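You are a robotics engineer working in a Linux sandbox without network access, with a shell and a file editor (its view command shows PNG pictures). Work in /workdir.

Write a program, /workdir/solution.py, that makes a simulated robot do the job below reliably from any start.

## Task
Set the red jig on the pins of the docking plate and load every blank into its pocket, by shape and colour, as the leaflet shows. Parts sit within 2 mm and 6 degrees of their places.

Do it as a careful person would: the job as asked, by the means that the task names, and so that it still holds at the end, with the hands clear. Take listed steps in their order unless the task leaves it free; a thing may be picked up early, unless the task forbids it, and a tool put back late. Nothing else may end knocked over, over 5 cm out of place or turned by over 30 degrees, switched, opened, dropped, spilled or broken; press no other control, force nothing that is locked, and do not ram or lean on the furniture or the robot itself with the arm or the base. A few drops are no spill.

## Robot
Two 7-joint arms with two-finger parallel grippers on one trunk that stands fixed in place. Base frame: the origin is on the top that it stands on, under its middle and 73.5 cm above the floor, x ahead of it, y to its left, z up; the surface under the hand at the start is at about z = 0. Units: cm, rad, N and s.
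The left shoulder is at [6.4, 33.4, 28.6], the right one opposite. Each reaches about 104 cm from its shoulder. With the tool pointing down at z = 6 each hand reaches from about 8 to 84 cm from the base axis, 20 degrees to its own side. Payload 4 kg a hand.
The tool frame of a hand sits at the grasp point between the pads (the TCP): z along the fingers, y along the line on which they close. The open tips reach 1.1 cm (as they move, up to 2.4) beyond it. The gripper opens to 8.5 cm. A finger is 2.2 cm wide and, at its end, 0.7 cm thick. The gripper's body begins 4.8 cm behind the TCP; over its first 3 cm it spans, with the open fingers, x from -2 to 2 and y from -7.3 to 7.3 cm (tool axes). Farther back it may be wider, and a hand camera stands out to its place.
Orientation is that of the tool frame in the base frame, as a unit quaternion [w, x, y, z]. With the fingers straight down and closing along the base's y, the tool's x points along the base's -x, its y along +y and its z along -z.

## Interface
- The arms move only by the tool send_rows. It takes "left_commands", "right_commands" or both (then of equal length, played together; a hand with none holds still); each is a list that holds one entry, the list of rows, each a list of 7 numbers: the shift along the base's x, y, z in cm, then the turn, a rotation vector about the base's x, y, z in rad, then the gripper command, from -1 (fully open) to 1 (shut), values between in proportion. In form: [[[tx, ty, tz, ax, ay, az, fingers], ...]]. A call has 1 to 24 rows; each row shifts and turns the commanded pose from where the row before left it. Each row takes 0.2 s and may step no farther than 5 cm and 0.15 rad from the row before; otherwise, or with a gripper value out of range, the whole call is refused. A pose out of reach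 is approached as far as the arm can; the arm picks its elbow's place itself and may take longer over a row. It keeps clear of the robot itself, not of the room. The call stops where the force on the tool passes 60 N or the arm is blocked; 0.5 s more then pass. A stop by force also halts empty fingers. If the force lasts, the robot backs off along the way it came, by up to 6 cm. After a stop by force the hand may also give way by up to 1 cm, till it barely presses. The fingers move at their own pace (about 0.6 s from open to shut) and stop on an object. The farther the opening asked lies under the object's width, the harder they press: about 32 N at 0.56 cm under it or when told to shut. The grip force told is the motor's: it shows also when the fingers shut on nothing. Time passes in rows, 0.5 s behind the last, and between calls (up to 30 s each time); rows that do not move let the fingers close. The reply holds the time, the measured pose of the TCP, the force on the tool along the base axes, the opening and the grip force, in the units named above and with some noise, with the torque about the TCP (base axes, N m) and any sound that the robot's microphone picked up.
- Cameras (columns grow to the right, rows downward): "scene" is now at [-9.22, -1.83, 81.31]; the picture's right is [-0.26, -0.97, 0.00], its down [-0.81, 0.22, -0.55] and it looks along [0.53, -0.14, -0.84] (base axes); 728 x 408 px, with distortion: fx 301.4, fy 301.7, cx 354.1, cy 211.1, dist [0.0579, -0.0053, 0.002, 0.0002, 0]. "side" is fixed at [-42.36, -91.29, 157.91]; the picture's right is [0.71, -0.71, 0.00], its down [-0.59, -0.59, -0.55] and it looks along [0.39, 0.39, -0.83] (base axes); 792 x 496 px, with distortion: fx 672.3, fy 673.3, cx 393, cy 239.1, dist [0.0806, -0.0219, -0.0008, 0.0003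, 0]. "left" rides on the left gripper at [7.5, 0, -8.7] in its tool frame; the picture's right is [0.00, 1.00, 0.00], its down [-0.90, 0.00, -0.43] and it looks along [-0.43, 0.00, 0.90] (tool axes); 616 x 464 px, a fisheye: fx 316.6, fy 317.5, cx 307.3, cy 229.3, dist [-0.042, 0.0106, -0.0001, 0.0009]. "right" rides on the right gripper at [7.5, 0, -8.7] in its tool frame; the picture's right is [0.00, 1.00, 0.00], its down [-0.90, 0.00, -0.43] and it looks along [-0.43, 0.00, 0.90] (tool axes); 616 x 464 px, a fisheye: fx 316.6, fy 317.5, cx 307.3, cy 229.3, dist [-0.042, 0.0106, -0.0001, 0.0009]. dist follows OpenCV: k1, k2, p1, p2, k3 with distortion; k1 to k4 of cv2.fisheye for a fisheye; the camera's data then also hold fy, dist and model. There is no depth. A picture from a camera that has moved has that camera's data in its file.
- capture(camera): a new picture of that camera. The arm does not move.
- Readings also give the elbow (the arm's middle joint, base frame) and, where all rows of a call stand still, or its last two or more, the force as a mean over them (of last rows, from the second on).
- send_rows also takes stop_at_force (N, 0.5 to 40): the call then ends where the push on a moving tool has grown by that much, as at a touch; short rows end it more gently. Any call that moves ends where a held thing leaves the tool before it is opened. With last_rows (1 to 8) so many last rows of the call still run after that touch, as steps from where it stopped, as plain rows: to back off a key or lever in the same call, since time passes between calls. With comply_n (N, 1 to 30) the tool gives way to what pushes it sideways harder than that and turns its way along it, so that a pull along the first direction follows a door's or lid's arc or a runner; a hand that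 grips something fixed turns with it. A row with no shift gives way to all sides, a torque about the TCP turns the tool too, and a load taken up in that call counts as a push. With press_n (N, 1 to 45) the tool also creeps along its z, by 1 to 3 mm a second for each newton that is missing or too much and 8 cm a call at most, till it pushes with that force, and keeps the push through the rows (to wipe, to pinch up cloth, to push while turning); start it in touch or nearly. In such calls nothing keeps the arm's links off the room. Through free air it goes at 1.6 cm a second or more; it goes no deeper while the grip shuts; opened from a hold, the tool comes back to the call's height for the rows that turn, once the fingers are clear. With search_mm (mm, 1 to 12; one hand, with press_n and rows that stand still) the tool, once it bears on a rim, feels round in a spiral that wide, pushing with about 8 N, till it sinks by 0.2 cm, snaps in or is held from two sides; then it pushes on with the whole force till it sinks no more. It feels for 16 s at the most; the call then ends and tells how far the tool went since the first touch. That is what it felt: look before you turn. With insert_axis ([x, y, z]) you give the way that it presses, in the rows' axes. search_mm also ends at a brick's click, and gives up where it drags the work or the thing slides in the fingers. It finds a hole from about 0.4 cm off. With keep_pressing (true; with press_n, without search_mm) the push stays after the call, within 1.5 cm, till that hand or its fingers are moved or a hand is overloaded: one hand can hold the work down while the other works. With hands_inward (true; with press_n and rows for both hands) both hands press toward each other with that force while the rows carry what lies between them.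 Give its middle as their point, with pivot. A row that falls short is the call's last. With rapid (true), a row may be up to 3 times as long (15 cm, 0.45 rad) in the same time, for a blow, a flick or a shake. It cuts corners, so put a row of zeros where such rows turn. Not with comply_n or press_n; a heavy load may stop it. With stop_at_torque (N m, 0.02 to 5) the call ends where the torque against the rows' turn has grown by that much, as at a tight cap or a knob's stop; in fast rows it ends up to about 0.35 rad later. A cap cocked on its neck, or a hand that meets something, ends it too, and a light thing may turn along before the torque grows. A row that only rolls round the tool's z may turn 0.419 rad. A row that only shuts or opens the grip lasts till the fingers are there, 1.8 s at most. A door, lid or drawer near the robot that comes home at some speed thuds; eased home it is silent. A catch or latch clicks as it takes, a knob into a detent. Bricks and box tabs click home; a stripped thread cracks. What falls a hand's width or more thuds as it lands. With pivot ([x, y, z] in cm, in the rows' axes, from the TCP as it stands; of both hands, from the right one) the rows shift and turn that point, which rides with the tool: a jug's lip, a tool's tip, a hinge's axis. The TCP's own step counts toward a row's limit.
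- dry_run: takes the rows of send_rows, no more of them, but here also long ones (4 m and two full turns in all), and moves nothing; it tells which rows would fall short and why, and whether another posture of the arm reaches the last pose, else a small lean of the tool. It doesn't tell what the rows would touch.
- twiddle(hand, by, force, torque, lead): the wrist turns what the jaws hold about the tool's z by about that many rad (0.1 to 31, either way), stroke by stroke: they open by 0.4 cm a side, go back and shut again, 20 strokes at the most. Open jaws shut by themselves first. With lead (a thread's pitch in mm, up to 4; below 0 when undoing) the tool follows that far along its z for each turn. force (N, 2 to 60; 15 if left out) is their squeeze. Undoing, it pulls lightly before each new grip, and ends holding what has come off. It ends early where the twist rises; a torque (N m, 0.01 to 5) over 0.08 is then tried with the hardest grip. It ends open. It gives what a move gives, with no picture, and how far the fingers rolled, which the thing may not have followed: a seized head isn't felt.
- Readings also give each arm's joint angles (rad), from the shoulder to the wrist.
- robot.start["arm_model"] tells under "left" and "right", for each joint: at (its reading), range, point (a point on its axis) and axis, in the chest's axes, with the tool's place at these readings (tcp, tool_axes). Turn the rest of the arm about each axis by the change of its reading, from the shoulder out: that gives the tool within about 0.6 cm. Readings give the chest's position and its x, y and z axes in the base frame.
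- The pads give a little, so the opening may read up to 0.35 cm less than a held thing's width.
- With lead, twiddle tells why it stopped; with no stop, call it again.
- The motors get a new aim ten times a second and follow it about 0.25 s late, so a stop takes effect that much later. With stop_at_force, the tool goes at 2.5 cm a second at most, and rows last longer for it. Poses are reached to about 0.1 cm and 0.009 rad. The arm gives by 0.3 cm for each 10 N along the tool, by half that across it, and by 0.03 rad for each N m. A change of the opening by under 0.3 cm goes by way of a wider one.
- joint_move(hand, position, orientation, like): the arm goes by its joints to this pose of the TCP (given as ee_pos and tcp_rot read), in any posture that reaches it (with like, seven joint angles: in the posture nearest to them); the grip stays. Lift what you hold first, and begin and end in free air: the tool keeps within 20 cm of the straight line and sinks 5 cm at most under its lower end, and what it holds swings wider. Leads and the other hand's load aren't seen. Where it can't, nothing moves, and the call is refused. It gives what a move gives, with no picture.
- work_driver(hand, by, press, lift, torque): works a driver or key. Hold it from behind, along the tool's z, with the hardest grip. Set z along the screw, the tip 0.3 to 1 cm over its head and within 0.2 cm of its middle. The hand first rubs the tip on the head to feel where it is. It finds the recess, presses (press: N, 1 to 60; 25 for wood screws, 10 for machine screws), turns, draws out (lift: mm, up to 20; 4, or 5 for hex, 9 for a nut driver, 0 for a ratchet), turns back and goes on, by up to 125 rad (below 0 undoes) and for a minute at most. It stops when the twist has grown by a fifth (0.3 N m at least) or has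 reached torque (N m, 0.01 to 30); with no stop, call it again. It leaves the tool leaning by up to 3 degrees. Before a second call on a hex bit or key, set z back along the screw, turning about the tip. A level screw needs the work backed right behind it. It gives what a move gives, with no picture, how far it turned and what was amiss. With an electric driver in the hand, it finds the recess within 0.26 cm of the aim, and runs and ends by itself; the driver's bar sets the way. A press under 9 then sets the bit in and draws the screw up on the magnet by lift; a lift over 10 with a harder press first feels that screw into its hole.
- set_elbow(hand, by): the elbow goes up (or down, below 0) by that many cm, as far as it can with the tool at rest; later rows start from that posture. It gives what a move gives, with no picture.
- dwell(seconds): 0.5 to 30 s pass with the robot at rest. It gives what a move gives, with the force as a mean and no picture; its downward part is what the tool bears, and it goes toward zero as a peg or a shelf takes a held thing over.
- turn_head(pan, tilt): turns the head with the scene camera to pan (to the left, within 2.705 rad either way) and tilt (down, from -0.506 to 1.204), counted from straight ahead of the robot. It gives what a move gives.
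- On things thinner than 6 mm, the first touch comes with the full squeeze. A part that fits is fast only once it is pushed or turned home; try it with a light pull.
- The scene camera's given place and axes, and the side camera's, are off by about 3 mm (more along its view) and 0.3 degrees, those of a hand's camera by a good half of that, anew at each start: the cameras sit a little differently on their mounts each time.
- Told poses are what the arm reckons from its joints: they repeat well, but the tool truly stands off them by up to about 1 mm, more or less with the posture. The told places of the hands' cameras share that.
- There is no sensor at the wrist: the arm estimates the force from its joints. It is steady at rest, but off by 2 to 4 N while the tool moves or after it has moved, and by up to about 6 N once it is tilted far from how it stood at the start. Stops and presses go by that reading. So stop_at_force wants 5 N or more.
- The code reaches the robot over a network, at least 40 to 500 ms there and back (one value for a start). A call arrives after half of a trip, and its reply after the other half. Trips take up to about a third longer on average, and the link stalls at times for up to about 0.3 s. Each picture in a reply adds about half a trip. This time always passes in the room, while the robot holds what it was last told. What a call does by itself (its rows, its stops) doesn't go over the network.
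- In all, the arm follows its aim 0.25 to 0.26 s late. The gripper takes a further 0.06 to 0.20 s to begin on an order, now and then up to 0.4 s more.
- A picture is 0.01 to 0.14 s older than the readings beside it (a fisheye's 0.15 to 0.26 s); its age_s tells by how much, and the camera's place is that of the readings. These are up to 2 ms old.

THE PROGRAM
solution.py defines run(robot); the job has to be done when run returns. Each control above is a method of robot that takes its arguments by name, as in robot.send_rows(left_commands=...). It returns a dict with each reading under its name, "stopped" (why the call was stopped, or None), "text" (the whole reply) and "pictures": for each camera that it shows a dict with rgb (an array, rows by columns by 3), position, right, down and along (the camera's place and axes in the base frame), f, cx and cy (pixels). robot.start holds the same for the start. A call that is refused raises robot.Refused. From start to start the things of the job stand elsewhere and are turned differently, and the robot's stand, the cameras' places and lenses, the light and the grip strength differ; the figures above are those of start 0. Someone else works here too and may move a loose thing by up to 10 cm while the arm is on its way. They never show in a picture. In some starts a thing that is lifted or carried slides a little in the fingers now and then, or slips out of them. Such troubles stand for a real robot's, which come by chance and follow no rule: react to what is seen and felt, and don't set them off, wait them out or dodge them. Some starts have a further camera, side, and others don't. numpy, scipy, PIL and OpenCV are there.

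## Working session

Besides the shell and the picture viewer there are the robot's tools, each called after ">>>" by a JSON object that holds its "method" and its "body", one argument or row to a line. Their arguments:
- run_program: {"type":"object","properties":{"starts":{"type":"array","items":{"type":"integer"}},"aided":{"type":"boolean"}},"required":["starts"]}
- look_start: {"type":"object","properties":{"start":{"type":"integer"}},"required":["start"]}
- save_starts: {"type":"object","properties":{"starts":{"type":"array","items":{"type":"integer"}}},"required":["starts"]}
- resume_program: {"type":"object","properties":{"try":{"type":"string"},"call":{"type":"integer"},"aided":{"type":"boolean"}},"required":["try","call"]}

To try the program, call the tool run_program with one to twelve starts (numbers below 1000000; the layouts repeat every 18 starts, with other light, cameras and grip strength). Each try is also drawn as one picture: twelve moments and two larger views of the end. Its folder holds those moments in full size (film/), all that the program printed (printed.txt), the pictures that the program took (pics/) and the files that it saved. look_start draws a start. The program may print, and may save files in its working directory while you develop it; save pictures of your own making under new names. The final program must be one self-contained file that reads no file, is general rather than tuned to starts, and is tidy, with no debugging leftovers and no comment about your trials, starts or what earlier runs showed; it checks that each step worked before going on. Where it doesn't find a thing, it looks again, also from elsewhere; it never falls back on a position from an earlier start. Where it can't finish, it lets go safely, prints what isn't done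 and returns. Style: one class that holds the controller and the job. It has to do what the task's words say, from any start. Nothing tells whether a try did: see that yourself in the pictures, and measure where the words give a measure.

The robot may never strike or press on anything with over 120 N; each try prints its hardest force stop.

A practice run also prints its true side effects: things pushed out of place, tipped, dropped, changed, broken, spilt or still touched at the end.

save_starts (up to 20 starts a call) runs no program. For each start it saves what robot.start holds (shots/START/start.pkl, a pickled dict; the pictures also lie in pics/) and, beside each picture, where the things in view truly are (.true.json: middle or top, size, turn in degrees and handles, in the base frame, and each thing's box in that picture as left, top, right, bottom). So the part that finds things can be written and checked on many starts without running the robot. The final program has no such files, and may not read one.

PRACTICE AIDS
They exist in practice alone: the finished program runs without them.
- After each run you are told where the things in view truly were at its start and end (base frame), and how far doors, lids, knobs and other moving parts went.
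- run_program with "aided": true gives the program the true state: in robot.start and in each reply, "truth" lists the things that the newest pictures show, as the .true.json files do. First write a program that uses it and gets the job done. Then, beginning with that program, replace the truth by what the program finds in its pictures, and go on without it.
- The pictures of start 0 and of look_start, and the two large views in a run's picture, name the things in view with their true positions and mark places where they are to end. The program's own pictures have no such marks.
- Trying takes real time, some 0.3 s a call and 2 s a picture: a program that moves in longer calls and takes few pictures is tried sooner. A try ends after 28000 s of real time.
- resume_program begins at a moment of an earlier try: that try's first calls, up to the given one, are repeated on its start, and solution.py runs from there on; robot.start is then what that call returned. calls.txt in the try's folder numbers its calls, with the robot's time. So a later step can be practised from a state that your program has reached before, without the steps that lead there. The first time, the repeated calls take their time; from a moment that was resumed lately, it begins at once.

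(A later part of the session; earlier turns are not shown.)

```bash
cd /workdir && cat src/c_vision.py src/d_blanks.py
```

```text
# ---------------------------------------------------------------- pictures

def make_view(picture):
    left, _, right = np.linalg.svd(np.array([picture["right"], picture["down"], picture["along"]]))
    rgb = np.asarray(picture["rgb"], np.float32)
    view = SimpleNamespace(
        rgb=rgb, place=np.array(picture["position"], float), axes=left @ right,
        focus=np.array([picture["f"], picture.get("fy", picture["f"])]),
        centre=np.array([picture["cx"], picture["cy"]]), dist=picture.get("dist", np.zeros(5)),
        fisheye=picture.get("model") == "fisheye", free=np.zeros(rgb.shape[:2], np.uint8))
    view.free[3:-3, 3:-3] = 1
    if view.fisheye:
        rows, columns = np.indices(view.free.shape)
        view.free[np.hypot(columns - view.centre[0], rows - view.centre[1]) > 0.99 * view.focus[0]] = 0
    return view


def changed(view, **fields):
    return SimpleNamespace(**{**vars(view), **fields})


def remounted(view, mount):
    """The view of a camera that is shifted and turned a little on its mount."""
    return changed(view, place=view.place + mount[:3] @ view.axes,
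                   axes=Rotation.from_rotvec(mount[3:]).as_matrix().T @ view.axes)


def project(view, points):
    local = (np.asarray(points) - view.place) @ view.axes.T
    k = view.dist
    if view.fisheye:
        radius = np.hypot(local[..., 0], local[..., 1]) + 1e-9
        angle = np.arctan2(radius, local[..., 2])
        bent = angle * np.polyval([k[3], k[2], k[1], k[0], 1], np.minimum(angle, 1.5) ** 2)
        return local[..., :2] * (bent / radius)[..., None] * view.focus + view.centre
    depth = np.maximum(local[..., 2], 1e-3)
    x, y = local[..., 0] / depth, local[..., 1] / depth
    square = x * x + y * y
    bend = np.polyval([k[4], k[1], k[0], 1], np.minimum(square, 4))
    return np.stack([x * bend + 2 * k[2] * x * y + k[3] * (square + 2 * x * x),
                     y * bend + 2 * k[3] * x * y + k[2] * (square + 2 * y * y)], -1) * view.focus + view.centre


def sample(image, pixels, how=cv2.INTER_LINEAR):
    grid = np.clip(pixels, -9, 9999).astype(np.float32)
    values = cv2.remap(image, grid.reshape(grid.shape[0], -1, 2), None, how)
    return values.reshape(grid.shape[:-1] + image.shape[2:])


def in_sight(view, points):
    return sample(view.free, project(view, points), cv2.INTER_NEAREST) > 0


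def without(view, bodies, margin=2):
    """The view with what convex bodies hide masked out."""
    hidden = np.zeros_like(view.free)
    for body in bodies:
        hull = cv2.convexHull(np.clip(project(view, body), -2000, 2000).round().astype(np.int32))
        cv2.fillConvexPoly(hidden, hull, 1)
    hidden = cv2.dilate(hidden, np.ones((2 * margin + 1, 2 * margin + 1), np.uint8))
    return changed(view, free=view.free * (1 - hidden))


def level_grid(centre, half, step):
    count = int(np.ceil(half / step))
    x, y = np.meshgrid(*2 * [np.arange(-count, count + 1) * step])
    return np.stack([x, y, 0 * x], axis=-1) + centre[:3]


def redness(rgb):
    return (rgb[..., 0] - np.maximum(rgb[..., 1], rgb[..., 2])) / (rgb[..., 0] + 20)


def edge_maps(view, grid, bins):
    """How sharp an edge crosses each point of a level grid (0 to 1), for each way it may face."""
    pixels = project(view, grid)
    free = sample(view.free, pixels, cv2.INTER_NEAREST)
    patch = cv2.GaussianBlur(sample(view.rgb, pixels), (0, 0), 0.7)
    dy, dx = np.gradient(patch, axis=(0, 1))
    xx, xy, yy = (dx * dx).sum(axis=2), (dx * dy).sum(axis=2), (dy * dy).sum(axis=2)
    maps = np.empty((bins,) + free.shape, np.float32)
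    for index in range(bins):
        cos, sin = float(np.cos(index * PI / bins)), float(np.sin(index * PI / bins))
        square = np.maximum(cos * cos * xx + 2 * cos * sin * xy + sin * sin * yy, 0)
        across, along = np.sqrt(square), np.sqrt(np.maximum(xx + yy - square, 0))
        shift = np.array([round(3 * sin), round(3 * cos)])
        beside = np.minimum(np.roll(across, shift, (0, 1)), np.roll(across, -shift, (0, 1)))
        sharp = np.maximum(across - 0.7 * beside - 1.2 * along, 0)
        maps[index] = free * sharp / (sharp + 5)
    return maps


def broad_edge_maps(view, centre, half, step):
    """Edge maps round a centre with the edges broadened, for a coarse search."""
    maps = edge_maps(view, level_grid(centre, half, step), 12)
    return np.array([cv2.dilate(layer, np.ones((2, 2), np.uint8)) for layer in maps])


def facing_edges(view, edges, pose, grow=0.0, silhouette=False):
    """Points on a thing's edges, the ways that these run, and which of them the camera sees (or sees outlined)."""
    axes = axes_of(pose)
    normals = edges[:, 3:5] @ axes[:, :2].T
    points = edges[:, :3] @ axes.T + pose[:3] + grow * normals * (edges[:, 2:3] >= 0)
    towards = (view.place - points) / np.linalg.norm(view.place - points, axis=1, keepdims=True)
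    side, face = (towards * normals).sum(axis=1) > 0.12, towards @ axes[:, 2] * edges[:, 5] > 0.05
    return points, edges[:, 3:5] @ [axes[:, 1], -axes[:, 0]], side ^ face if silhouette else side | face


def shift_scores(view, maps, centre, step, edges, pose, span):
    """How well a thing's edges lie on the edge maps round a centre, for each shift by up to so many cells."""
    windows = np.lib.stride_tricks.sliding_window_view(maps, 2 * span[::-1] + 1, axis=(1, 2))
    points, runs, seen = facing_edges(view, edges, pose)
    rays = points[seen] - view.place
    flat = view.place + rays * (centre[2] - view.place[2]) / rays[:, 2:]
    runs = runs[seen] - rays * runs[seen, 2:] / rays[:, 2:]
    cells = np.round((flat - centre[:3])[:, :2] / step).astype(int) + maps.shape[1] // 2 - span
    cells = np.clip(cells, 0, np.array(windows.shape[2:0:-1]) - 1)
    ways = np.round(np.arctan2(runs[:, 0], -runs[:, 1]) * len(maps) / PI).astype(int) % len(maps)
    return windows[ways, cells[:, 1], cells[:, 0]].mean(axis=0)


def search_edges(sights, centre, step, edges, yaws, reach, stance=0.0):
    """The best score, and its pose, of a thing near a centre in pairs of a view and its edge maps."""
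    span = np.broadcast_to(np.round(np.asarray(reach) / step).astype(int), 2)
    best = (-1.0, None)
    for yaw in yaws:
        pose = pose_of(*centre[:3], yaw) + stance
        scores = np.mean([shift_scores(view, maps, centre, step, edges, pose, span) for view, maps in sights], axis=0)
        row, column = np.unravel_index(scores.argmax(), scores.shape)
        if scores[row, column] > best[0]:
            best = (float(scores[row, column]), pose + pose_of(*(np.array([column, row]) - span) * step, 0))
    return best


def edge_offsets(view, pixels, normals, reach, into_red):
    """How far along its normal the nearest clear edge lies from each pixel, and its weight."""
    steps = np.arange(-reach - 1, reach + 1.01, 0.25)
    line = pixels[:, None] + steps[:, None] * normals[:, None]
    beside = normals[:, None, ::-1] * [-1, 1]
    profile = sum(sample(view.rgb, line + side * beside, cv2.INTER_CUBIC) for side in (-1, 0, 1)) / 3
    slope = (profile[:, 6:] - profile[:, :-6]) / 1.5
    slope = slope[..., 0] - slope[..., 1] if into_red else np.linalg.norm(slope, axis=2)
    steps = steps[4:-4]
    before, here, after = slope[:, :-2], slope[:, 1:-1], slope[:, 2:]
    peaks = np.where((here >= before) & (here > after), here, 0)
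    chosen = np.arange(len(pixels)), (peaks / (1 + (steps / reach) ** 2)).argmax(axis=1)
    bend = np.minimum(before[chosen] - 2 * here[chosen] + after[chosen], -1e-6)
    offsets = steps[chosen[1]] + 0.25 * np.clip((before[chosen] - after[chosen]) / (2 * bend), -0.5, 0.5)
    strength = np.maximum(peaks[chosen] - 2, 0)
    return offsets, strength / (strength + 6)


def fit_edges(views, edges, pose, freedom, reaches, into_red=False, silhouette=False, mount_freedom=0.0):
    """Refine a pose, and the camera's mount, till the thing's edges lie on those in the views.

    The freedoms are the expected errors of the first guess; the outline may also look a little
    too large or small. The result holds the pose, the mount's correction, the count and the share
    of the visible edge points that were met, and how closely they were met (0 to 1).
    """
    spread = np.concatenate([freedom, [0.04], np.broadcast_to(mount_freedom, 6)])
    loose = np.flatnonzero(spread)
    first = np.concatenate([pose, np.zeros(7)])
    state = first.copy()

    def pixels_at(view, values, slide=0.0):
        points, runs, _ = facing_edges(view, edges, values[:6], values[6])
        return project(remounted(view, values[7:]), points + slide * runs)

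    for reach in reaches:
        slopes, offsets, weights = [], [], []
        for view in views:
            pixels = pixels_at(view, state)
            normals = (pixels_at(view, state, 0.01) - pixels)[:, ::-1] * [-1, 1]
            normals /= np.linalg.norm(normals, axis=1, keepdims=True) + 1e-12
            seen = facing_edges(view, edges, state[:6], silhouette=silhouette)[2]
            seen &= sample(view.free, pixels, cv2.INTER_NEAREST) > 0
            if seen.any():
                found = edge_offsets(view, pixels[seen], normals[seen], reach, into_red)
                offsets.append(found[0])
                weights.append(found[1])
                moved = [pixels_at(view, state + 1e-4 * np.eye(13)[index]) for index in loose]
                slopes.append(((np.array(moved) - pixels) * normals).sum(axis=2).T[seen] / 1e-4)
        if not slopes:
            return SimpleNamespace(pose=first[:6], mount=first[7:], count=0, share=0.0, closeness=0.0)
        slopes, offsets, weights = np.vstack(slopes), np.concatenate(offsets), np.concatenate(weights)
        change, prior = np.zeros(len(loose)), spread[loose] ** -2.0
        for _ in range(6):
            robust = weights / (1 + ((offsets - slopes @ change) / max(0.7, reach / 2)) ** 2) ** 2
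            change = np.linalg.solve(slopes.T @ (slopes * robust[:, None]) + np.diag(prior),
                                     slopes.T @ (robust * offsets) + prior * (first - state)[loose])
        state[loose] += change
    misses = np.where(weights > 0.25, np.abs(offsets - slopes @ change), np.inf)
    return SimpleNamespace(pose=state[:6], mount=state[7:], count=int((misses < 0.9).sum()),
                           share=float((misses < 0.9).mean()), closeness=float(np.mean(1 / (1 + (misses / 0.6) ** 4))))


def spot_plate(view, centre, reach):
    """The docking plate's rough pose within reach of a centre, and how well it matches."""
    centre = np.array([*centre[:2], PLATE_HEIGHT])
    maps = broad_edge_maps(view, centre, reach + 19, 0.3)
    return search_edges([(view, maps)], centre, 0.3, outline(PLATE, 1.0), np.radians(np.arange(-134, -45, 2)), reach)


def spot_jig(view, centre, reach):
    """The jig's rough pose within reach of a centre, and how well it matches."""
    step = float(np.clip(np.linalg.norm(view.place - centre[:3]) / view.focus[0], 0.2, 0.3))
    maps = broad_edge_maps(view, centre, reach + 17, step)
    return search_edges([(view, maps)], centre, step, jig_edges(0.8), np.radians(np.arange(0, 360, 2)), reach)


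def spot_leaflet(view, plate):
    """The leaflet's pose behind the plate, by its red pictures and white margins, and the match."""
    red = [(x + dx, y + dy) for x, y in SHEET_PICTURES for dx in (-2.8, 0, 2.8) for dy in (-2, 0, 2)]
    white = [(x, y) for x in (-20, -10, 0, 10, 20) for y in (1, 3, 6, 9, 12, 16, 19, 22)]
    white += [(x, y) for x in (-15, -5, 5, 15) for y in (0.8, 14.2)]
    around = [(x, -1.2) for x in range(-20, 21, 4)] + [(x, y) for x in (-22.2, 22.2) for y in (1, 4, 7)]
    points = sheet_points(*np.array(red + white + around, float).T)
    tint = np.minimum(redness(view.rgb) - np.median(redness(view.rgb)), 0.25) / 0.25
    light = view.rgb.min(axis=2) / 255
    best = (-1.0, placed([(0, 22)], plate)[0].tolist()[:2] + [plate[3]])
    for half, step, turns in ((24, 1.0, np.arange(-20, 21, 4)), (1.5, 0.25, np.arange(-3, 3.1, 0.5))):
        x, y, yaw = best[1]
        shifts = level_grid(np.array([x, y, 0]), half, step).reshape(-1, 1, 3)
        for turn in yaw + np.radians(turns):
            pixels = project(view, placed(points, pose_of(0, 0, 0, turn)) + shifts)
            tints, lights = sample(tint, pixels), sample(light, pixels)
            sheet = slice(len(red), len(red) + len(white))
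            scores = (tints[:, :len(red)].mean(axis=1) - np.abs(tints[:, sheet]).mean(axis=1)
                      + lights[:, sheet].mean(axis=1) - lights[:, sheet.stop:].mean(axis=1))
            if scores.max() > best[0]:
                best = (float(scores.max()), [*shifts[scores.argmax(), 0, :2], turn])
    return best[0], pose_of(*best[1][:2], 0, best[1][2])


def ring_votes(view, grid, step):
    """How well edges close round each point of a level grid at about a blank's size (0 to 1)."""
    maps, votes = edge_maps(view, grid, 8), []
    size = int(np.ceil(2.3 / step))
    for index in range(16):
        way = np.array([np.cos(index * PI / 8), np.sin(index * PI / 8)])
        kernel = np.zeros((2 * size + 1, 2 * size + 1), np.uint8)
        for radius, aside in product(np.arange(1.2, 2.05, step / 2), np.arange(-0.4, 0.41, step / 2)):
            column, row = np.round((radius * way + aside * way[::-1] * [-1, 1]) / step).astype(int) + size
            kernel[row, column] = 1
        votes.append(cv2.dilate(maps[index % 8], kernel, borderValue=0))
    return cv2.GaussianBlur(np.mean(votes, axis=0), (0, 0), 0.25 / step)


def peaks_of(grid, values, size, least):
    """The points of a grid whose values are the highest within so many cells, best first."""
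    peaks = (values == cv2.dilate(values, np.ones((2 * size + 1, 2 * size + 1), np.uint8))) & (values > least)
    return list(grid[peaks][np.argsort(-values[peaks])])


def blank_spots(view):
    """Places at which a blank may lie on the table, best first."""
    above = view.place[2] - BLANK_HEIGHT
    step = float(np.clip(1.3 * above / view.focus[0], 0.12, 0.25))
    grid = level_grid(np.array([*view.place[:2], BLANK_HEIGHT]), min(1.7 * above + 3, 90), step)
    seen = np.argwhere(in_sight(view, grid[::8, ::8])) * 8
    if not len(seen):
        return []
    grid = grid[seen[:, 0].min():seen[:, 0].max() + 1, seen[:, 1].min():seen[:, 1].max() + 1]
    return peaks_of(grid, ring_votes(view, grid, step), int(np.ceil(2.3 / step)), 0.25)


def blank_colours(view, polygon, pose):
    """What a blank's top, its whole body and the ground round it look like."""
    inside = np.vstack([outline(polygon, 0.3)[:, :2] * share for share in (0.2, 0.5, 0.8)])
    points, _, seen = facing_edges(view, outline(polygon, 0.2, -0.6, -0.05, face=0), pose)
    top = sample(view.rgb, project(view, placed(inside, pose)))
    body = np.vstack([top, sample(view.rgb, project(view, np.vstack([points[seen], pose[:3]])))])
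    ring = pose[:3] + np.column_stack([regular(32, 3.0), np.full(32, -0.8)])
    ground = sample(view.rgb, project(view, ring[in_sight(view, ring) | (np.arange(32) == 0)]))
    return top, body, ground


def colour_doubts(top, body, ground, on_table=True):
    """For each kind of blank, how much the colours speak against it (0 to 1)."""
    def doubt(value, sure, never):
        return float(np.clip((value - sure) / (never - sure), 0, 1))

    tinted = np.ptp(ground, axis=1) > 0.25 * (ground.max(axis=1) + 20)
    pink = np.log(np.median(top, axis=0) + 15) @ [1, -2, 1]
    other = max(doubt(pink, 0.27, 0.5), doubt(tinted.mean(), 0.25, 0.55) * on_table)
    ground = np.median(ground, axis=0) + 15
    cast = np.clip(ground / ground.mean(), 0.85, 1.15) if tinted.mean() < 0.25 else 1.0
    top, body = (top + 15) / cast, (body + 15) / cast
    warmth = np.log(body[:, :2].mean(axis=1) / body[:, 2])
    warm, cold = np.percentile(warmth, 95), -np.percentile(warmth, 15)
    light = np.log(np.median(top.mean(axis=1)) / ground.mean())
    dark = np.log(np.percentile(body.mean(axis=1), 8) / ground.mean())
    doubts = {
        "white": [doubt(abs(np.median(warmth)), 0.18, 0.4), doubt(light, 0.05, -0.3)],
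        "blue": [doubt(cold, 0.3, 0.1)],
        "yellow": [doubt(warm, 0.25, -0.05), doubt(light, -0.1, -0.5) * on_table],
        "gold": [doubt(warm, 0.6, 0.2)],
        "black": [doubt(abs(np.median(warmth)), 0.22, 0.45), doubt(dark, -0.7, -0.2)],
        "beech": [doubt(warm, 0.15, -0.15), doubt(np.median(warmth), 0.55, 0.85), doubt(light, -0.2, -0.7) * on_table],
    }
    return {kind: max(other, *doubts[kind]) for kind in doubts}


def doubts_in(views, kind, pose):
    """How much the colours in each view speak against a blank of this kind at a pose, on any ground."""
    colours = [blank_colours(view, SHAPES[kind].outline, pose) for view in views if in_sight(view, [pose[:3]]).all()]
    return [colour_doubts(*seen, on_table=False)[kind] for seen in colours] or [1.0]


def pixel_size(view, point):
    """How much of a level face at a point one pixel covers."""
    return np.linalg.norm(view.place - point) ** 1.5 / (view.place[2] - point[2]) ** 0.5 / view.focus[0]


def turns_of(shape):
    return np.arange(0, 2 * PI / shape.repeats - 1e-6, PI / 30 if shape is not ROUND else PI)


def identify_blank(view, spot, reach=0.7):
    """The blank that best explains the picture at a spot: its kind, pose and score."""
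    pixel = pixel_size(view, spot)
    step = float(np.clip(pixel, 0.05, 0.2))
    maps = edge_maps(view, level_grid(spot, reach + 5, step), 18)
    matches = []
    for shape in (NAME, HEXAGON, ROUND, SHIELD):
        edges = blank_edges(shape)
        score, pose = search_edges([(view, maps)], spot, step, edges, turns_of(shape), reach)
        fit = fit_edges([view], edges, pose, [0.2, 0.2, 0, 0.1 * (shape is not ROUND), 0, 0], (2, 1.5))
        doubts = colour_doubts(*blank_colours(view, shape.outline, fit.pose))
        matches += [SimpleNamespace(kind=kind, pose=fit.pose, pixel=pixel,
                                    score=(score + fit.closeness - doubts[kind]) / 2)
                    for kind in BLANKS if BLANKS[kind] is shape]
    return max(matches, key=lambda match: match.score)


def fallen_spots(views, near):
    """Places round a point, at any height, at which several views agree that a blank may lie; best first."""
    grids = [level_grid(np.array([*near[:2], height]), 17, 0.15) for height in np.arange(BLANK_HEIGHT, 4.3, 0.4)]
    votes = np.array([np.mean([ring_votes(view, grid, 0.15) for view in views], axis=0) for grid in grids])
    grid = np.take_along_axis(np.array(grids), votes.argmax(axis=0)[None, ..., None], axis=0)[0]
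    return peaks_of(grid, votes.max(axis=0), 6, 0.15)


def fallen_fits(views, kind, spot):
    """Fits of a blank near a spot: level, leaning, standing on its sides, and upside down where that matters."""
    shape, edges = SHAPES[kind], blank_edges(SHAPES[kind])
    sights = [(view, broad_edge_maps(view, spot, 8, 0.1)) for view in views]

    def fitted(pose, turn, lean, mirror=1):
        return fit_edges(views, edges * [mirror, 1, 1, mirror, 1, 1], pose, [0.3, 0.3, 0.3, turn, lean, lean],
                         (9, 6, 4, 3, 2), silhouette=kind == "black")

    found = [search_edges([sight], spot, 0.1, edges, turns_of(shape), 1.0) for sight in sights]
    for turn in max(found, key=lambda pair: pair[0])[1][3] + np.array((0, PI) if shape.repeats == 1 else (0,)):
        for height in {spot[2], BLANK_HEIGHT}:
            yield fitted(pose_of(*spot[:2], height, turn), 0.15 * (shape is not ROUND), 0.02)
        for lean in regular(6, 0.35):
            yield fitted(pose_of(*spot, turn, *lean), 0.15 * (shape is not ROUND), 0.2)
        if shape is NAME:
            fit = fitted(pose_of(*spot, turn), 0.15, 0.02, mirror=-1)
            yield changed(fit, pose=combined(fit.pose, pose_of(0, 0, -BLANK_HEIGHT, 0, 0, PI)))
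    for (way, height), ground in product(shape.sides, (0, PLATE_HEIGHT, PLATE_HEIGHT + JIG_HEIGHT)):
        stance = pose_of(0, 0, ground + height - spot[2], 0, -way, PI / 2)
        yield fitted(search_edges(sights, spot, 0.1, edges, np.arange(0, 2 * PI, PI / 15), 2.0, stance)[1], 0.15, 0.02)


def trace_blank(views, kind, near, solids):
    """A blank of a known kind near a place that rests on the solids, however it lies; or None."""
    def clear(pose, under):
        return all(solid_gap(body, placed([(0, 0, -under)], pose)).item() > 0 for body in solids)

    def borne(pose):
        lowered = placed(skin_of(kind), raised(pose, -0.45))
        return lowered[:, 2].min() > -0.85 and any(solid_gap(body, lowered).min() < 0.1 for body in solids)

    best = None
    spots = (spot for spot in fallen_spots(views, near)
             if clear(pose_of(*spot), 0.35) and min(doubts_in(views, kind, pose_of(*spot))) < 0.9)
    for fit in (fit for spot in islice(spots, 10) for fit in fallen_fits(views, kind, spot)):
        pose = resting(fit.pose, RESTING_HEIGHTS, 0.25)
        score = fit.closeness * min(fit.count / 80, 1) - min(doubts_in(views, kind, pose)) / 2
        score -= 0.3 * min(np.hypot(*axes_of(pose)[:2, 2]), 0.3)
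        if score > (best.score if best else LIKELY) and clear(pose, 0.65) and borne(pose):
            best = SimpleNamespace(kind=kind, pose=pose, score=score, pixel=0.0)
    return best


def perched(blank):
    """Whether a loose blank lies otherwise than flat on the table."""
    return blank.pose[2] > BLANK_HEIGHT + 0.2 or axes_of(blank.pose)[2, 2] < 0.5


def fit_held_blank(view, kind, pose, hand):
    """A held blank as it is seen; it may lie a little off along the fingers' width, or have slid down."""
    shape, fits = SHAPES[kind], []
    for shift, slide in product((0, -0.15, 0.15), (0, 0.3, 0.55)):
        guess = raised(pose, -slide) + pose_of(*shift * axes_of(hand)[:, 0])
        freedom = [0.1, 0.1, 0.08 if slide else 0.04, 0.01 * (shape is not ROUND), 0, 0]
        fit = fit_edges([view], blank_edges(shape, 0.1), guess, freedom, (6, 3, 2))
        fits.append((fit.share - 0.2 * (slide > 0) - 0.1 * abs(shift), fit))
    return max(fits, key=lambda pair: pair[0])[1]
```

```bash
cd /workdir && sed -n 1,370p src/e_job.py
```

```text
# ---------------------------------------------------------------- the controller and the job

class JigLoader:
    """Finds the things on the bench, docks the jig and loads it; one hand works at a time."""

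    def __init__(self, robot):
        self.robot, self.readings = robot, robot.start
        self.hand = "right"
        self.openings = {hand: FULL_OPENING for hand in SHOULDERS}
        self.scatter = np.zeros(6)  # the part of the last move's miss that the next move won't repeat
        self.setbacks = {hand: 0.0 for hand in SHOULDERS}  # added cost for a hand whose plans have failed
        self.mounts = {}  # each hand camera's correction, once it is measured
        self.plate = self.leaflet = None
        self.jig, self.docked = None, False
        self.loose, self.seated = [], {}  # the known blanks: lying about, and by pocket
        self.load = None  # the plan for what the hand holds
        self.astray = None  # a thing that has left the hand and has to be found again
        self.surveys = 0

    # ---- moving

    def pose(self):
        w, *xyz = self.readings[self.hand + "_tcp_rot"]
        axes = Rotation.from_quat([*xyz, w]).as_matrix() * [-1, 1, -1]
        return pose_from(np.array(self.readings[self.hand + "_ee_pos"]) - TIP * axes[:, 2], axes)

    def width(self):
        return self.readings[self.hand + "_grip_width"]

    def from_here(self, path):
        poses = np.array([self.pose() - self.scatter, *path])
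        poses[:, 3] = np.unwrap(poses[:, 3])
        return poses

    def send(self, rows, **options):
        """Play rows; tells whether they ran to their end. Raises if the load has left the fingers."""
        track = self.readings[self.hand + "_ee_pos"] + np.cumsum(rows, axis=0)[:, :3]
        for first in range(0, len(rows), 24):
            self.readings = self.robot.send_rows(**{self.hand + "_commands": [rows[first:first + 24]]}, **options)
            if self.load and abs(self.width() - self.load.width) > 0.5:
                row = np.linalg.norm(track - self.readings[self.hand + "_ee_pos"], axis=1).argmin()
                overrun = pose_of(*track[row] - track[max(row - 2, 0)])
                self.astray = SimpleNamespace(kind=self.load.kind, pose=self.load_pose() - overrun)
                load, self.load = self.load, None
                self.set_fingers(load.width + GRIP_PLAY)
                raise RuntimeError(f"the {self.astray.kind} piece slipped out of the fingers")
            if self.readings["stopped"]:
                return False
        return True

    def rest(self, count=1):
        return count * [[0.0] * 6 + [1 - 2 * self.openings[self.hand] / FULL_OPENING]]

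    def move(self, *path, stride, rest=0, **options):
        """Lead the hand through poses, pausing at each corner; tells whether it got to the end."""
        poses, rows = self.from_here(path), []
        for leg in zip(poses, poses[1:]):
            if not rows or np.abs(leg[1] - leg[0]).max() > 0.01:
                rows += self.rest(len(rows) > 0) + rows_along(between(leg, stride, 0.14), self.openings[self.hand])
        arrived = self.send(rows + self.rest(rest), **options)
        miss = (self.pose() - poses[-1])[:3]
        self.scatter[:3] = 0.6 * miss * (arrived and np.linalg.norm(miss) < 0.2)
        return arrived

    def follow(self, path):
        """Go along a path through free air and come to rest."""
        stride = 4.0 if not self.load else 2.0 if self.load.kind == "jig" else 3.0
        if not self.move(*path, stride=stride, rest=2):
            raise RuntimeError(f"the {self.hand} hand was stopped on its way: {self.readings['stopped']}")

    def rise(self, height):
        self.move(raised(self.pose(), height), stride=1.5, rest=2)

    def set_fingers(self, opening):
        self.openings[self.hand] = opening
        self.send(self.rest(2))

    def in_reach(self, path):
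        rows = rows_along(between(self.from_here(path), 40, 1.6), self.openings[self.hand])
        try:
            return "fall short" not in self.robot.dry_run(**{self.hand + "_commands": [rows]})["text"]
        except self.robot.Refused:
            return False

    def raise_elbow(self):
        """Bring the elbow back to the top, which the plans count on, where it has drifted aside."""
        top = SHOULDERS[self.hand][2] + UPPER_ARM * np.cos(arm_state(self.hand, self.pose()).lean)
        if self.readings[self.hand + "_elbow"][2] < top - 1.5:
            self.readings = self.robot.set_elbow(hand=self.hand, by=30)

    def unwind(self):
        """In free air, take out the twist that the shoulder or the wrist has gathered."""
        _, second, third, fourth, _, sixth, last = self.readings[self.hand + "_joint angles"]
        here, shoulder = self.pose()[:3], SHOULDERS[self.hand]
        twisted = second < 0 or abs(third) > 0.6 or sixth < 0 or abs(last) > 2.5
        if twisted and here[2] > 18 and sheet_gap(self.leaflet, here) > 8:
            way = np.arctan2(here[1] - shoulder[1], here[0] - shoulder[0])
            x, y, z, w = Rotation.from_matrix(axes_of(pose_of(*here, way + PI)) * [-1, 1, -1]).as_quat().tolist()
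            like = np.array([-np.sign(shoulder[1]) * way, max(second, 0.3), 0, fourth, 0, abs(sixth), 0])
            with suppress(self.robot.Refused):
                self.readings = self.robot.joint_move(hand=self.hand, position=self.readings[self.hand + "_ee_pos"],
                                                      orientation=[w, x, y, z], like=like.tolist())

    # ---- planning

    def fixtures(self):
        """What stands fixed: the table, the plate and its pins, the wall, the neighbours and the robot's stand."""
        solids = [solid(rectangle(300, 300), pose_of(0, 0, 0), floor=True), solid(PLATE, self.plate, floor=True),
                  solid(rectangle(150, 20), combined(self.plate, pose_of(0, BENCH_BACK + 20, 99)))]
        solids += [solid(regular(6, 1.1), combined(self.plate, pose_of(x, 0, PIN_HEIGHT))) for x in PINS]
        solids += [solid(rectangle(20, 99), combined(self.plate, pose_of(side * (BENCH_SIDE + 25), 0, 20)))
                   for side in (-1, 1)]
        return solids + [solid(polygon, pose_of(*top), depth) for polygon, top, depth in STAND]

    def solids(self, ignored=None):
        """All that a hand has to keep off."""
        solids = self.fixtures()
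        if self.jig and self.jig is not ignored:
            solids += [solid(JIG.outline, self.jig.pose, floor=True), solid_of(self.jig)]
        return solids + [solid_of(blank) for blank in [*self.loose, *self.seated.values()] if blank is not ignored]

    def gaps(self, points, solids):
        """How far, up to 1 cm, each set of points keeps from the leaflet and from each solid."""
        gaps = [sheet_gap(self.leaflet, points) - 0.4] + [solid_gap(body, points) for body in solids]
        return np.minimum(np.stack([gap.min(axis=-1) for gap in gaps], axis=-1), 1)

    def crowding(self, poses, points, ignored=None):
        """The cost of how close a hand comes to things at each pose; endless where it would touch."""
        gaps = self.gaps(placed(points, poses), self.solids(ignored))
        return np.where(gaps.min(axis=-1) < 0.12, np.inf, 8 * (np.maximum(0.8 - gaps, 0) ** 2).sum(axis=-1))

    def routes(self, start, goal, points, need, ignored=None):
        """Paths on which these points of the hand keep clear and the arm in its range, the easiest first."""
        ends, solids = np.array([start, goal]), self.solids(ignored)
        room = np.minimum(self.gaps(placed(points, ends), solids).min(axis=0), need) - 0.03
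        least = min(arm_state(self.hand, ends).slack.min(), 0.0) - 0.02

        def passable(poses):
            arm = arm_state(self.hand, poses)
            return (arm.slack.min() >= least and np.abs(np.diff(arm.roll)).max() < 2
                    and all((self.gaps(placed(points, part), solids) >= room).all() for part in (poses[::6], poses)))

        for path in paths_between(start, goal):
            if passable(between(path, 1.5, 0.12)):
                yield list(between(path, 1000, 3.0)[1:])

    def free_routes(self, goal, opening):
        return self.routes(self.pose(), goal, hand_points(opening), 0.95)

    def laden_routes(self, start, goal, plan):
        points = np.vstack([hand_points(plan.width), placed(skin_of(plan.kind), inverse(plan.hold))])
        return self.routes(start, goal, points, 0.6, plan.thing)

    def place_costs(self, kind, target, ignored):
        """For each grip on a thing, the hand's pose at a target, and for each hand the cost of getting there."""
        holds, widths, _, _ = grips_of(kind)
        places = combined(target, holds)
        costs = self.crowding(places, np.array([hand_points(width, RELEASE_PLAY) for width in widths]), ignored)
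        costs += 25 * np.maximum(-holds[:, 5] - 0.45, 0)  # too flat a view to aim by
        return places, {hand: costs + strain(hand, places, raised(places, LIFT)) for hand in SHOULDERS}

    def plans(self, thing, target):
        """Ways to pick a thing up, the cheapest first; those without a place need a new grip on the way."""
        holds, widths, costs, alike = grips_of(thing.kind)
        picks = combined(thing.pose, holds)
        looks = combined(picks, pose_of(0, 0, JIG_STANDOFF if thing.kind == "jig" else STANDOFF))
        places, ends = self.place_costs(thing.kind, target, thing)
        least = min((costs + end).min() for end in ends.values())
        fingers = np.array([hand_points(width, play_for(thing.kind)) for width in widths])
        costs = costs + self.crowding(picks, fingers, thing) + self.crowding(looks, fingers, thing)
        plans = []
        for hand in SHOULDERS if np.isfinite(least) else ():
            rolls = arm_state(hand, picks).roll
            totals = costs + strain(hand, picks, looks, raised(picks, LIFT)) + self.setbacks[hand]
            totals += 5.0 * (hand != ("left" if thing.kind == "jig" else "right")) + 2.0 * (hand != self.hand)
            ready = self.close_to(looks) * (hand == self.hand)
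            if hand == self.hand:
                totals += 0.3 * np.abs(rolls - arm_state(hand, self.pose()).roll) - ready
            turns = np.abs(rolls[:, None] - arm_state(hand, places).roll)
            direct = np.where(alike, (totals - 1.5 * ready)[:, None] + ends[hand] + 0.3 * turns - least, np.inf)
            choices = [(direct[i, j], i, j) for i in np.argsort(direct.min(axis=1))[:10]
                       for j in np.argsort(direct[i])[:2]]
            choices += [(totals[i] + 6, i, None) for i in np.argsort(totals)[:10] if thing.kind != "jig"]
            plans += [SimpleNamespace(cost=cost, hand=hand, thing=thing, kind=thing.kind, width=widths[i],
                                      look=looks[i], pick=picks[i], hold=holds[i if j is None else j],
                                      place=None if j is None else places[j])
                      for cost, i, j in choices if np.isfinite(cost)]
        return sorted(plans, key=lambda plan: plan.cost)

    def close_to(self, poses):
        """Whether the hand is all but at each of these poses."""
        offsets = poses - self.pose()
        return (np.linalg.norm(offsets[..., :3], axis=-1) < 2) & (np.abs(wrap(offsets[..., 3:])).max(axis=-1) < 0.25)

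    def routed(self, plan):
        """Give a plan its paths; tells whether the arm can go all of its way."""
        plan.approach = next(self.free_routes(plan.look, plan.width + play_for(plan.kind)), None)
        plan.carry = [raised(plan.pick, LIFT)]
        if plan.approach is None:
            return False
        if plan.place is None:
            return self.in_reach([*plan.approach, plan.pick, *plan.carry])
        onward = next(self.laden_routes(plan.carry[0], raised(plan.place, LIFT), plan), None)
        plan.carry += onward or []
        return onward is not None and self.in_reach([*plan.approach, plan.pick, *plan.carry, plan.place])

    def choose(self, things, target):
        """The easiest plan for one of these things that an arm can follow, or None."""
        plans = sorted((plan for thing in things for plan in self.plans(thing, target)), key=lambda plan: plan.cost)
        for hand in dict.fromkeys(plan.hand for plan in plans):
            self.use(hand)
            for prepare in (self.raise_elbow, self.park):
                prepare()
                for plan in [plan for plan in plans if plan.hand == hand][:30]:
                    if self.routed(plan):
                        return plan
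            self.setbacks[hand] += 10
        return None

    def travel(self, goals):
        """Take the empty hand to the first of these poses that it can get to; tells whether it could."""
        self.raise_elbow()
        for goal in goals:
            for path in islice(self.free_routes(goal, self.openings[self.hand]), 2):
                if self.in_reach(path):
                    self.follow(path)
                    return True
        return False

    def views_of(self, hand, point, distance, yaw):
        """Hand poses from which its camera looks at a point, the best first."""
        aims = np.array([pose_of(*point, yaw + turn, 0, tilt) for turn in np.arange(-PI, PI, PI / 8) for tilt in TILTS])
        poses = combined(aims, pose_of(0, 0, distance))
        costs = np.abs(aims[:, 3] - yaw) + tilt_cost(aims[:, 5]) + strain(hand, poses)
        costs += self.crowding(poses, hand_points(self.openings[hand], 2.0))
        return [poses[index] for index in np.argsort(costs)[:8] if np.isfinite(costs[index])]

    def look_at(self, point, distance, yaw=None):
        """A picture of a point from about that far beyond the fingertips."""
        for _ in range(2):
            if self.travel(self.views_of(self.hand, point, distance, self.pose()[3] if yaw is None else yaw)):
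                return self.capture()
            self.park()
        raise RuntimeError(f"the {self.hand} hand can't get a view of {np.round(point)}")

    def look_round(self, point, distances):
        """Pictures of a point from several sides."""
        x, y = SHOULDERS[self.hand][:2] - point[:2]
        turns = np.linspace(-1.8, 1.8, len(distances)) * (1 if wrap(self.pose()[3] - np.arctan2(y, x)) < 0 else -1)
        return [self.look_at(point, distance, np.arctan2(y, x) + turn) for turn, distance in zip(turns, distances)]

    def park(self):
        """Take the hand up and aside, out of the other one's way and the scene camera's sight."""
        side = np.sign(SHOULDERS[self.hand][1])
        spot = np.array([46, side * max(side * self.plate[1] + 42, 48), 8])
        for _ in range(3):
            in_the_way = side * (spot[1] - self.pose()[1]) > 6 or self.pose()[2] < 20
            if in_the_way and not self.travel(self.views_of(self.hand, spot, 20, self.pose()[3])):
                self.rise(max(22 - self.pose()[2], 0))
            self.unwind()

    def use(self, hand):
        """Change to this hand, with its camera calibrated."""
        if hand != self.hand:
            self.park()
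            self.hand = hand
        if hand not in self.mounts:
            self.calibrate()

    # ---- looking

    def capture(self):
        """A view from the working hand's camera, with its fingers masked out."""
        view = make_view(self.robot.capture(camera=self.hand)["pictures"][self.hand])
        sections = finger_sections(self.width())
        parts = [placed(np.vstack(pair) * [1, side, 1], self.pose())
                 for pair in zip(sections, sections[1:]) for side in (1, -1)]
        return without(remounted(view, self.mounts.get(self.hand, np.zeros(6))), parts, 5)

    def scene(self):
        return make_view(self.robot.capture(camera="scene")["pictures"]["scene"])

    def on_bench(self, points):
        x, y, _ = np.moveaxis(seen_from(self.plate, points), -1, 0)
        return (np.abs(x) < BENCH_SIDE) & (-BENCH_FRONT < y) & (y < BENCH_BACK)

    def in_the_open(self, view, spot):
        """Whether a spot lies on the bare bench, with no fixture between it and the camera."""
        return (self.on_bench(spot) and polygon_gap(PLATE, seen_from(self.plate, spot)) > 0.5
                and self.gaps(np.linspace(spot, view.place, 40), self.fixtures()).min() > -0.2)

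    def leaflet_corners(self):
        corners = rectangle(SHEET_HALF_WIDTH, SHEET_LENGTH / 2) + [0, SHEET_LENGTH / 2]
        return placed(sheet_points(*corners.T), self.leaflet)

    def find_fixtures(self):
        """Find the plate and the leaflet with the scene camera, clearing its sight and turning it if need be."""
        view = make_view(self.robot.start["pictures"]["scene"])
        for pan, tilt in ((0.0, 0.95), (-0.4, 0.95), (0.4, 0.95), (0.0, 0.8), (0.0, 1.1)):
            plate_score, plate = spot_plate(view, (38, 0), 35)
            plate = fit_edges([view], outline(PLATE, 0.5), plate, [1, 1, 0, 0.1, 0, 0], (3, 2, 2)).pose
            leaflet_score, leaflet = spot_leaflet(view, plate)
            if plate_score > 0.55 and leaflet_score > 0.5:
                self.plate, self.leaflet = plate, leaflet
                return view
            for self.hand in SHOULDERS:
                here, aside = self.pose(), 1.7 * SHOULDERS[self.hand][1]
                self.follow([raised(here, max(31 - here[2], 0)), pose_of(44, aside, 31, here[3])])
            self.readings = self.robot.turn_head(pan=pan, tilt=tilt)
            view = self.scene()
        raise RuntimeError("the docking plate or the leaflet is nowhere in sight")

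    def find_jig(self, view):
        """Find the jig among the reddest places on the bench with the scene camera."""
        grid = level_grid(np.array([*self.plate[:2], JIG_HEIGHT]), BENCH_SIDE, 1.0)
        for pan in (0.4, 0.0, -0.4, 0.8, None):
            view = without(view, [self.leaflet_corners()])
            red = np.clip(sample(redness(view.rgb), project(view, grid)), 0, 0.5)
            red = cv2.blur(red * (in_sight(view, grid) & self.on_bench(grid)), (17, 17))
            peaks = (red == cv2.dilate(red, np.ones((21, 21), np.uint8))) & (red > 0.04)
            for centre in grid[peaks][np.argsort(-red[peaks])][:3]:
                score, pose = spot_jig(view, centre, 9)
                if score > 0.35:
                    self.jig = SimpleNamespace(kind="jig", pose=pose)
                    return
            if pan is not None:
                self.park()
                self.readings = self.robot.turn_head(pan=pan, tilt=0.95)
                view = self.scene()
        raise RuntimeError("the jig is nowhere in sight")

    def fit_jig(self, views, pose, freedom, reaches, hidden=(), **options):
        """Refine the jig's pose on what the handle and the blanks leave in sight of its face."""
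        bodies = [body_of("jig", pose), *hidden, *(body_of(blank.kind, blank.pose) for blank in self.seated.values())]
        return fit_edges([without(view, bodies, 4) for view in views], jig_edges(0.4), pose, freedom, reaches,
                         into_red=True, **options)

    def sight_jig(self, view, near):
        """The jig's pose in a hand camera's view, level or not, or None."""
        for height in (near[2], JIG_HEIGHT, JIG_HEIGHT + 0.8, JIG_HEIGHT + 1.8):
            pose = spot_jig(view, np.array([*near[:2], height]), 12)[1]
            fit = self.fit_jig([view], pose, [1, 1, 0.5, 0.1, 0.05, 0.05], (12, 8, 5, 3, 2))
            if fit.share > 0.55 and fit.count > 100:
                return fit.pose
        return None

    def docked_jig(self, views, hidden=()):
        """The docked jig's pose by these views, as an arm's reckoning differs a little from place to place."""
        return self.fit_jig(views, self.jig.pose, [0.2, 0.2, 0.03, 0.003, 0, 0], (7, 4, 2, 2), hidden).pose

    def refind_jig(self):
        """Find the jig with the scene camera, when a hand's camera has missed it."""
        self.park()
        self.find_jig(self.scene())

    def calibrate(self):
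        """Measure how the hand's camera sits on its mount, from three views of the jig."""
        for _ in range(3):
            views = self.look_round(self.jig.pose[:3], (16, 8, 12))
            pose = self.sight_jig(views[-1], self.jig.pose)
            if pose is None:
                self.refind_jig()
                continue
            self.jig.pose = pose
            ground = PLATE_HEIGHT * (polygon_gap(PLATE, seen_from(self.plate, pose)) < 0)
            fit = self.fit_jig(views, resting(pose, (ground + JIG_HEIGHT,), 1.2), [0.5, 0.5, 0, 0.03, 0, 0],
                               (12, 8, 5, 3, 2, 2), mount_freedom=np.repeat([0.25, 0.006], 3))
            if fit.share > 0.7:
```

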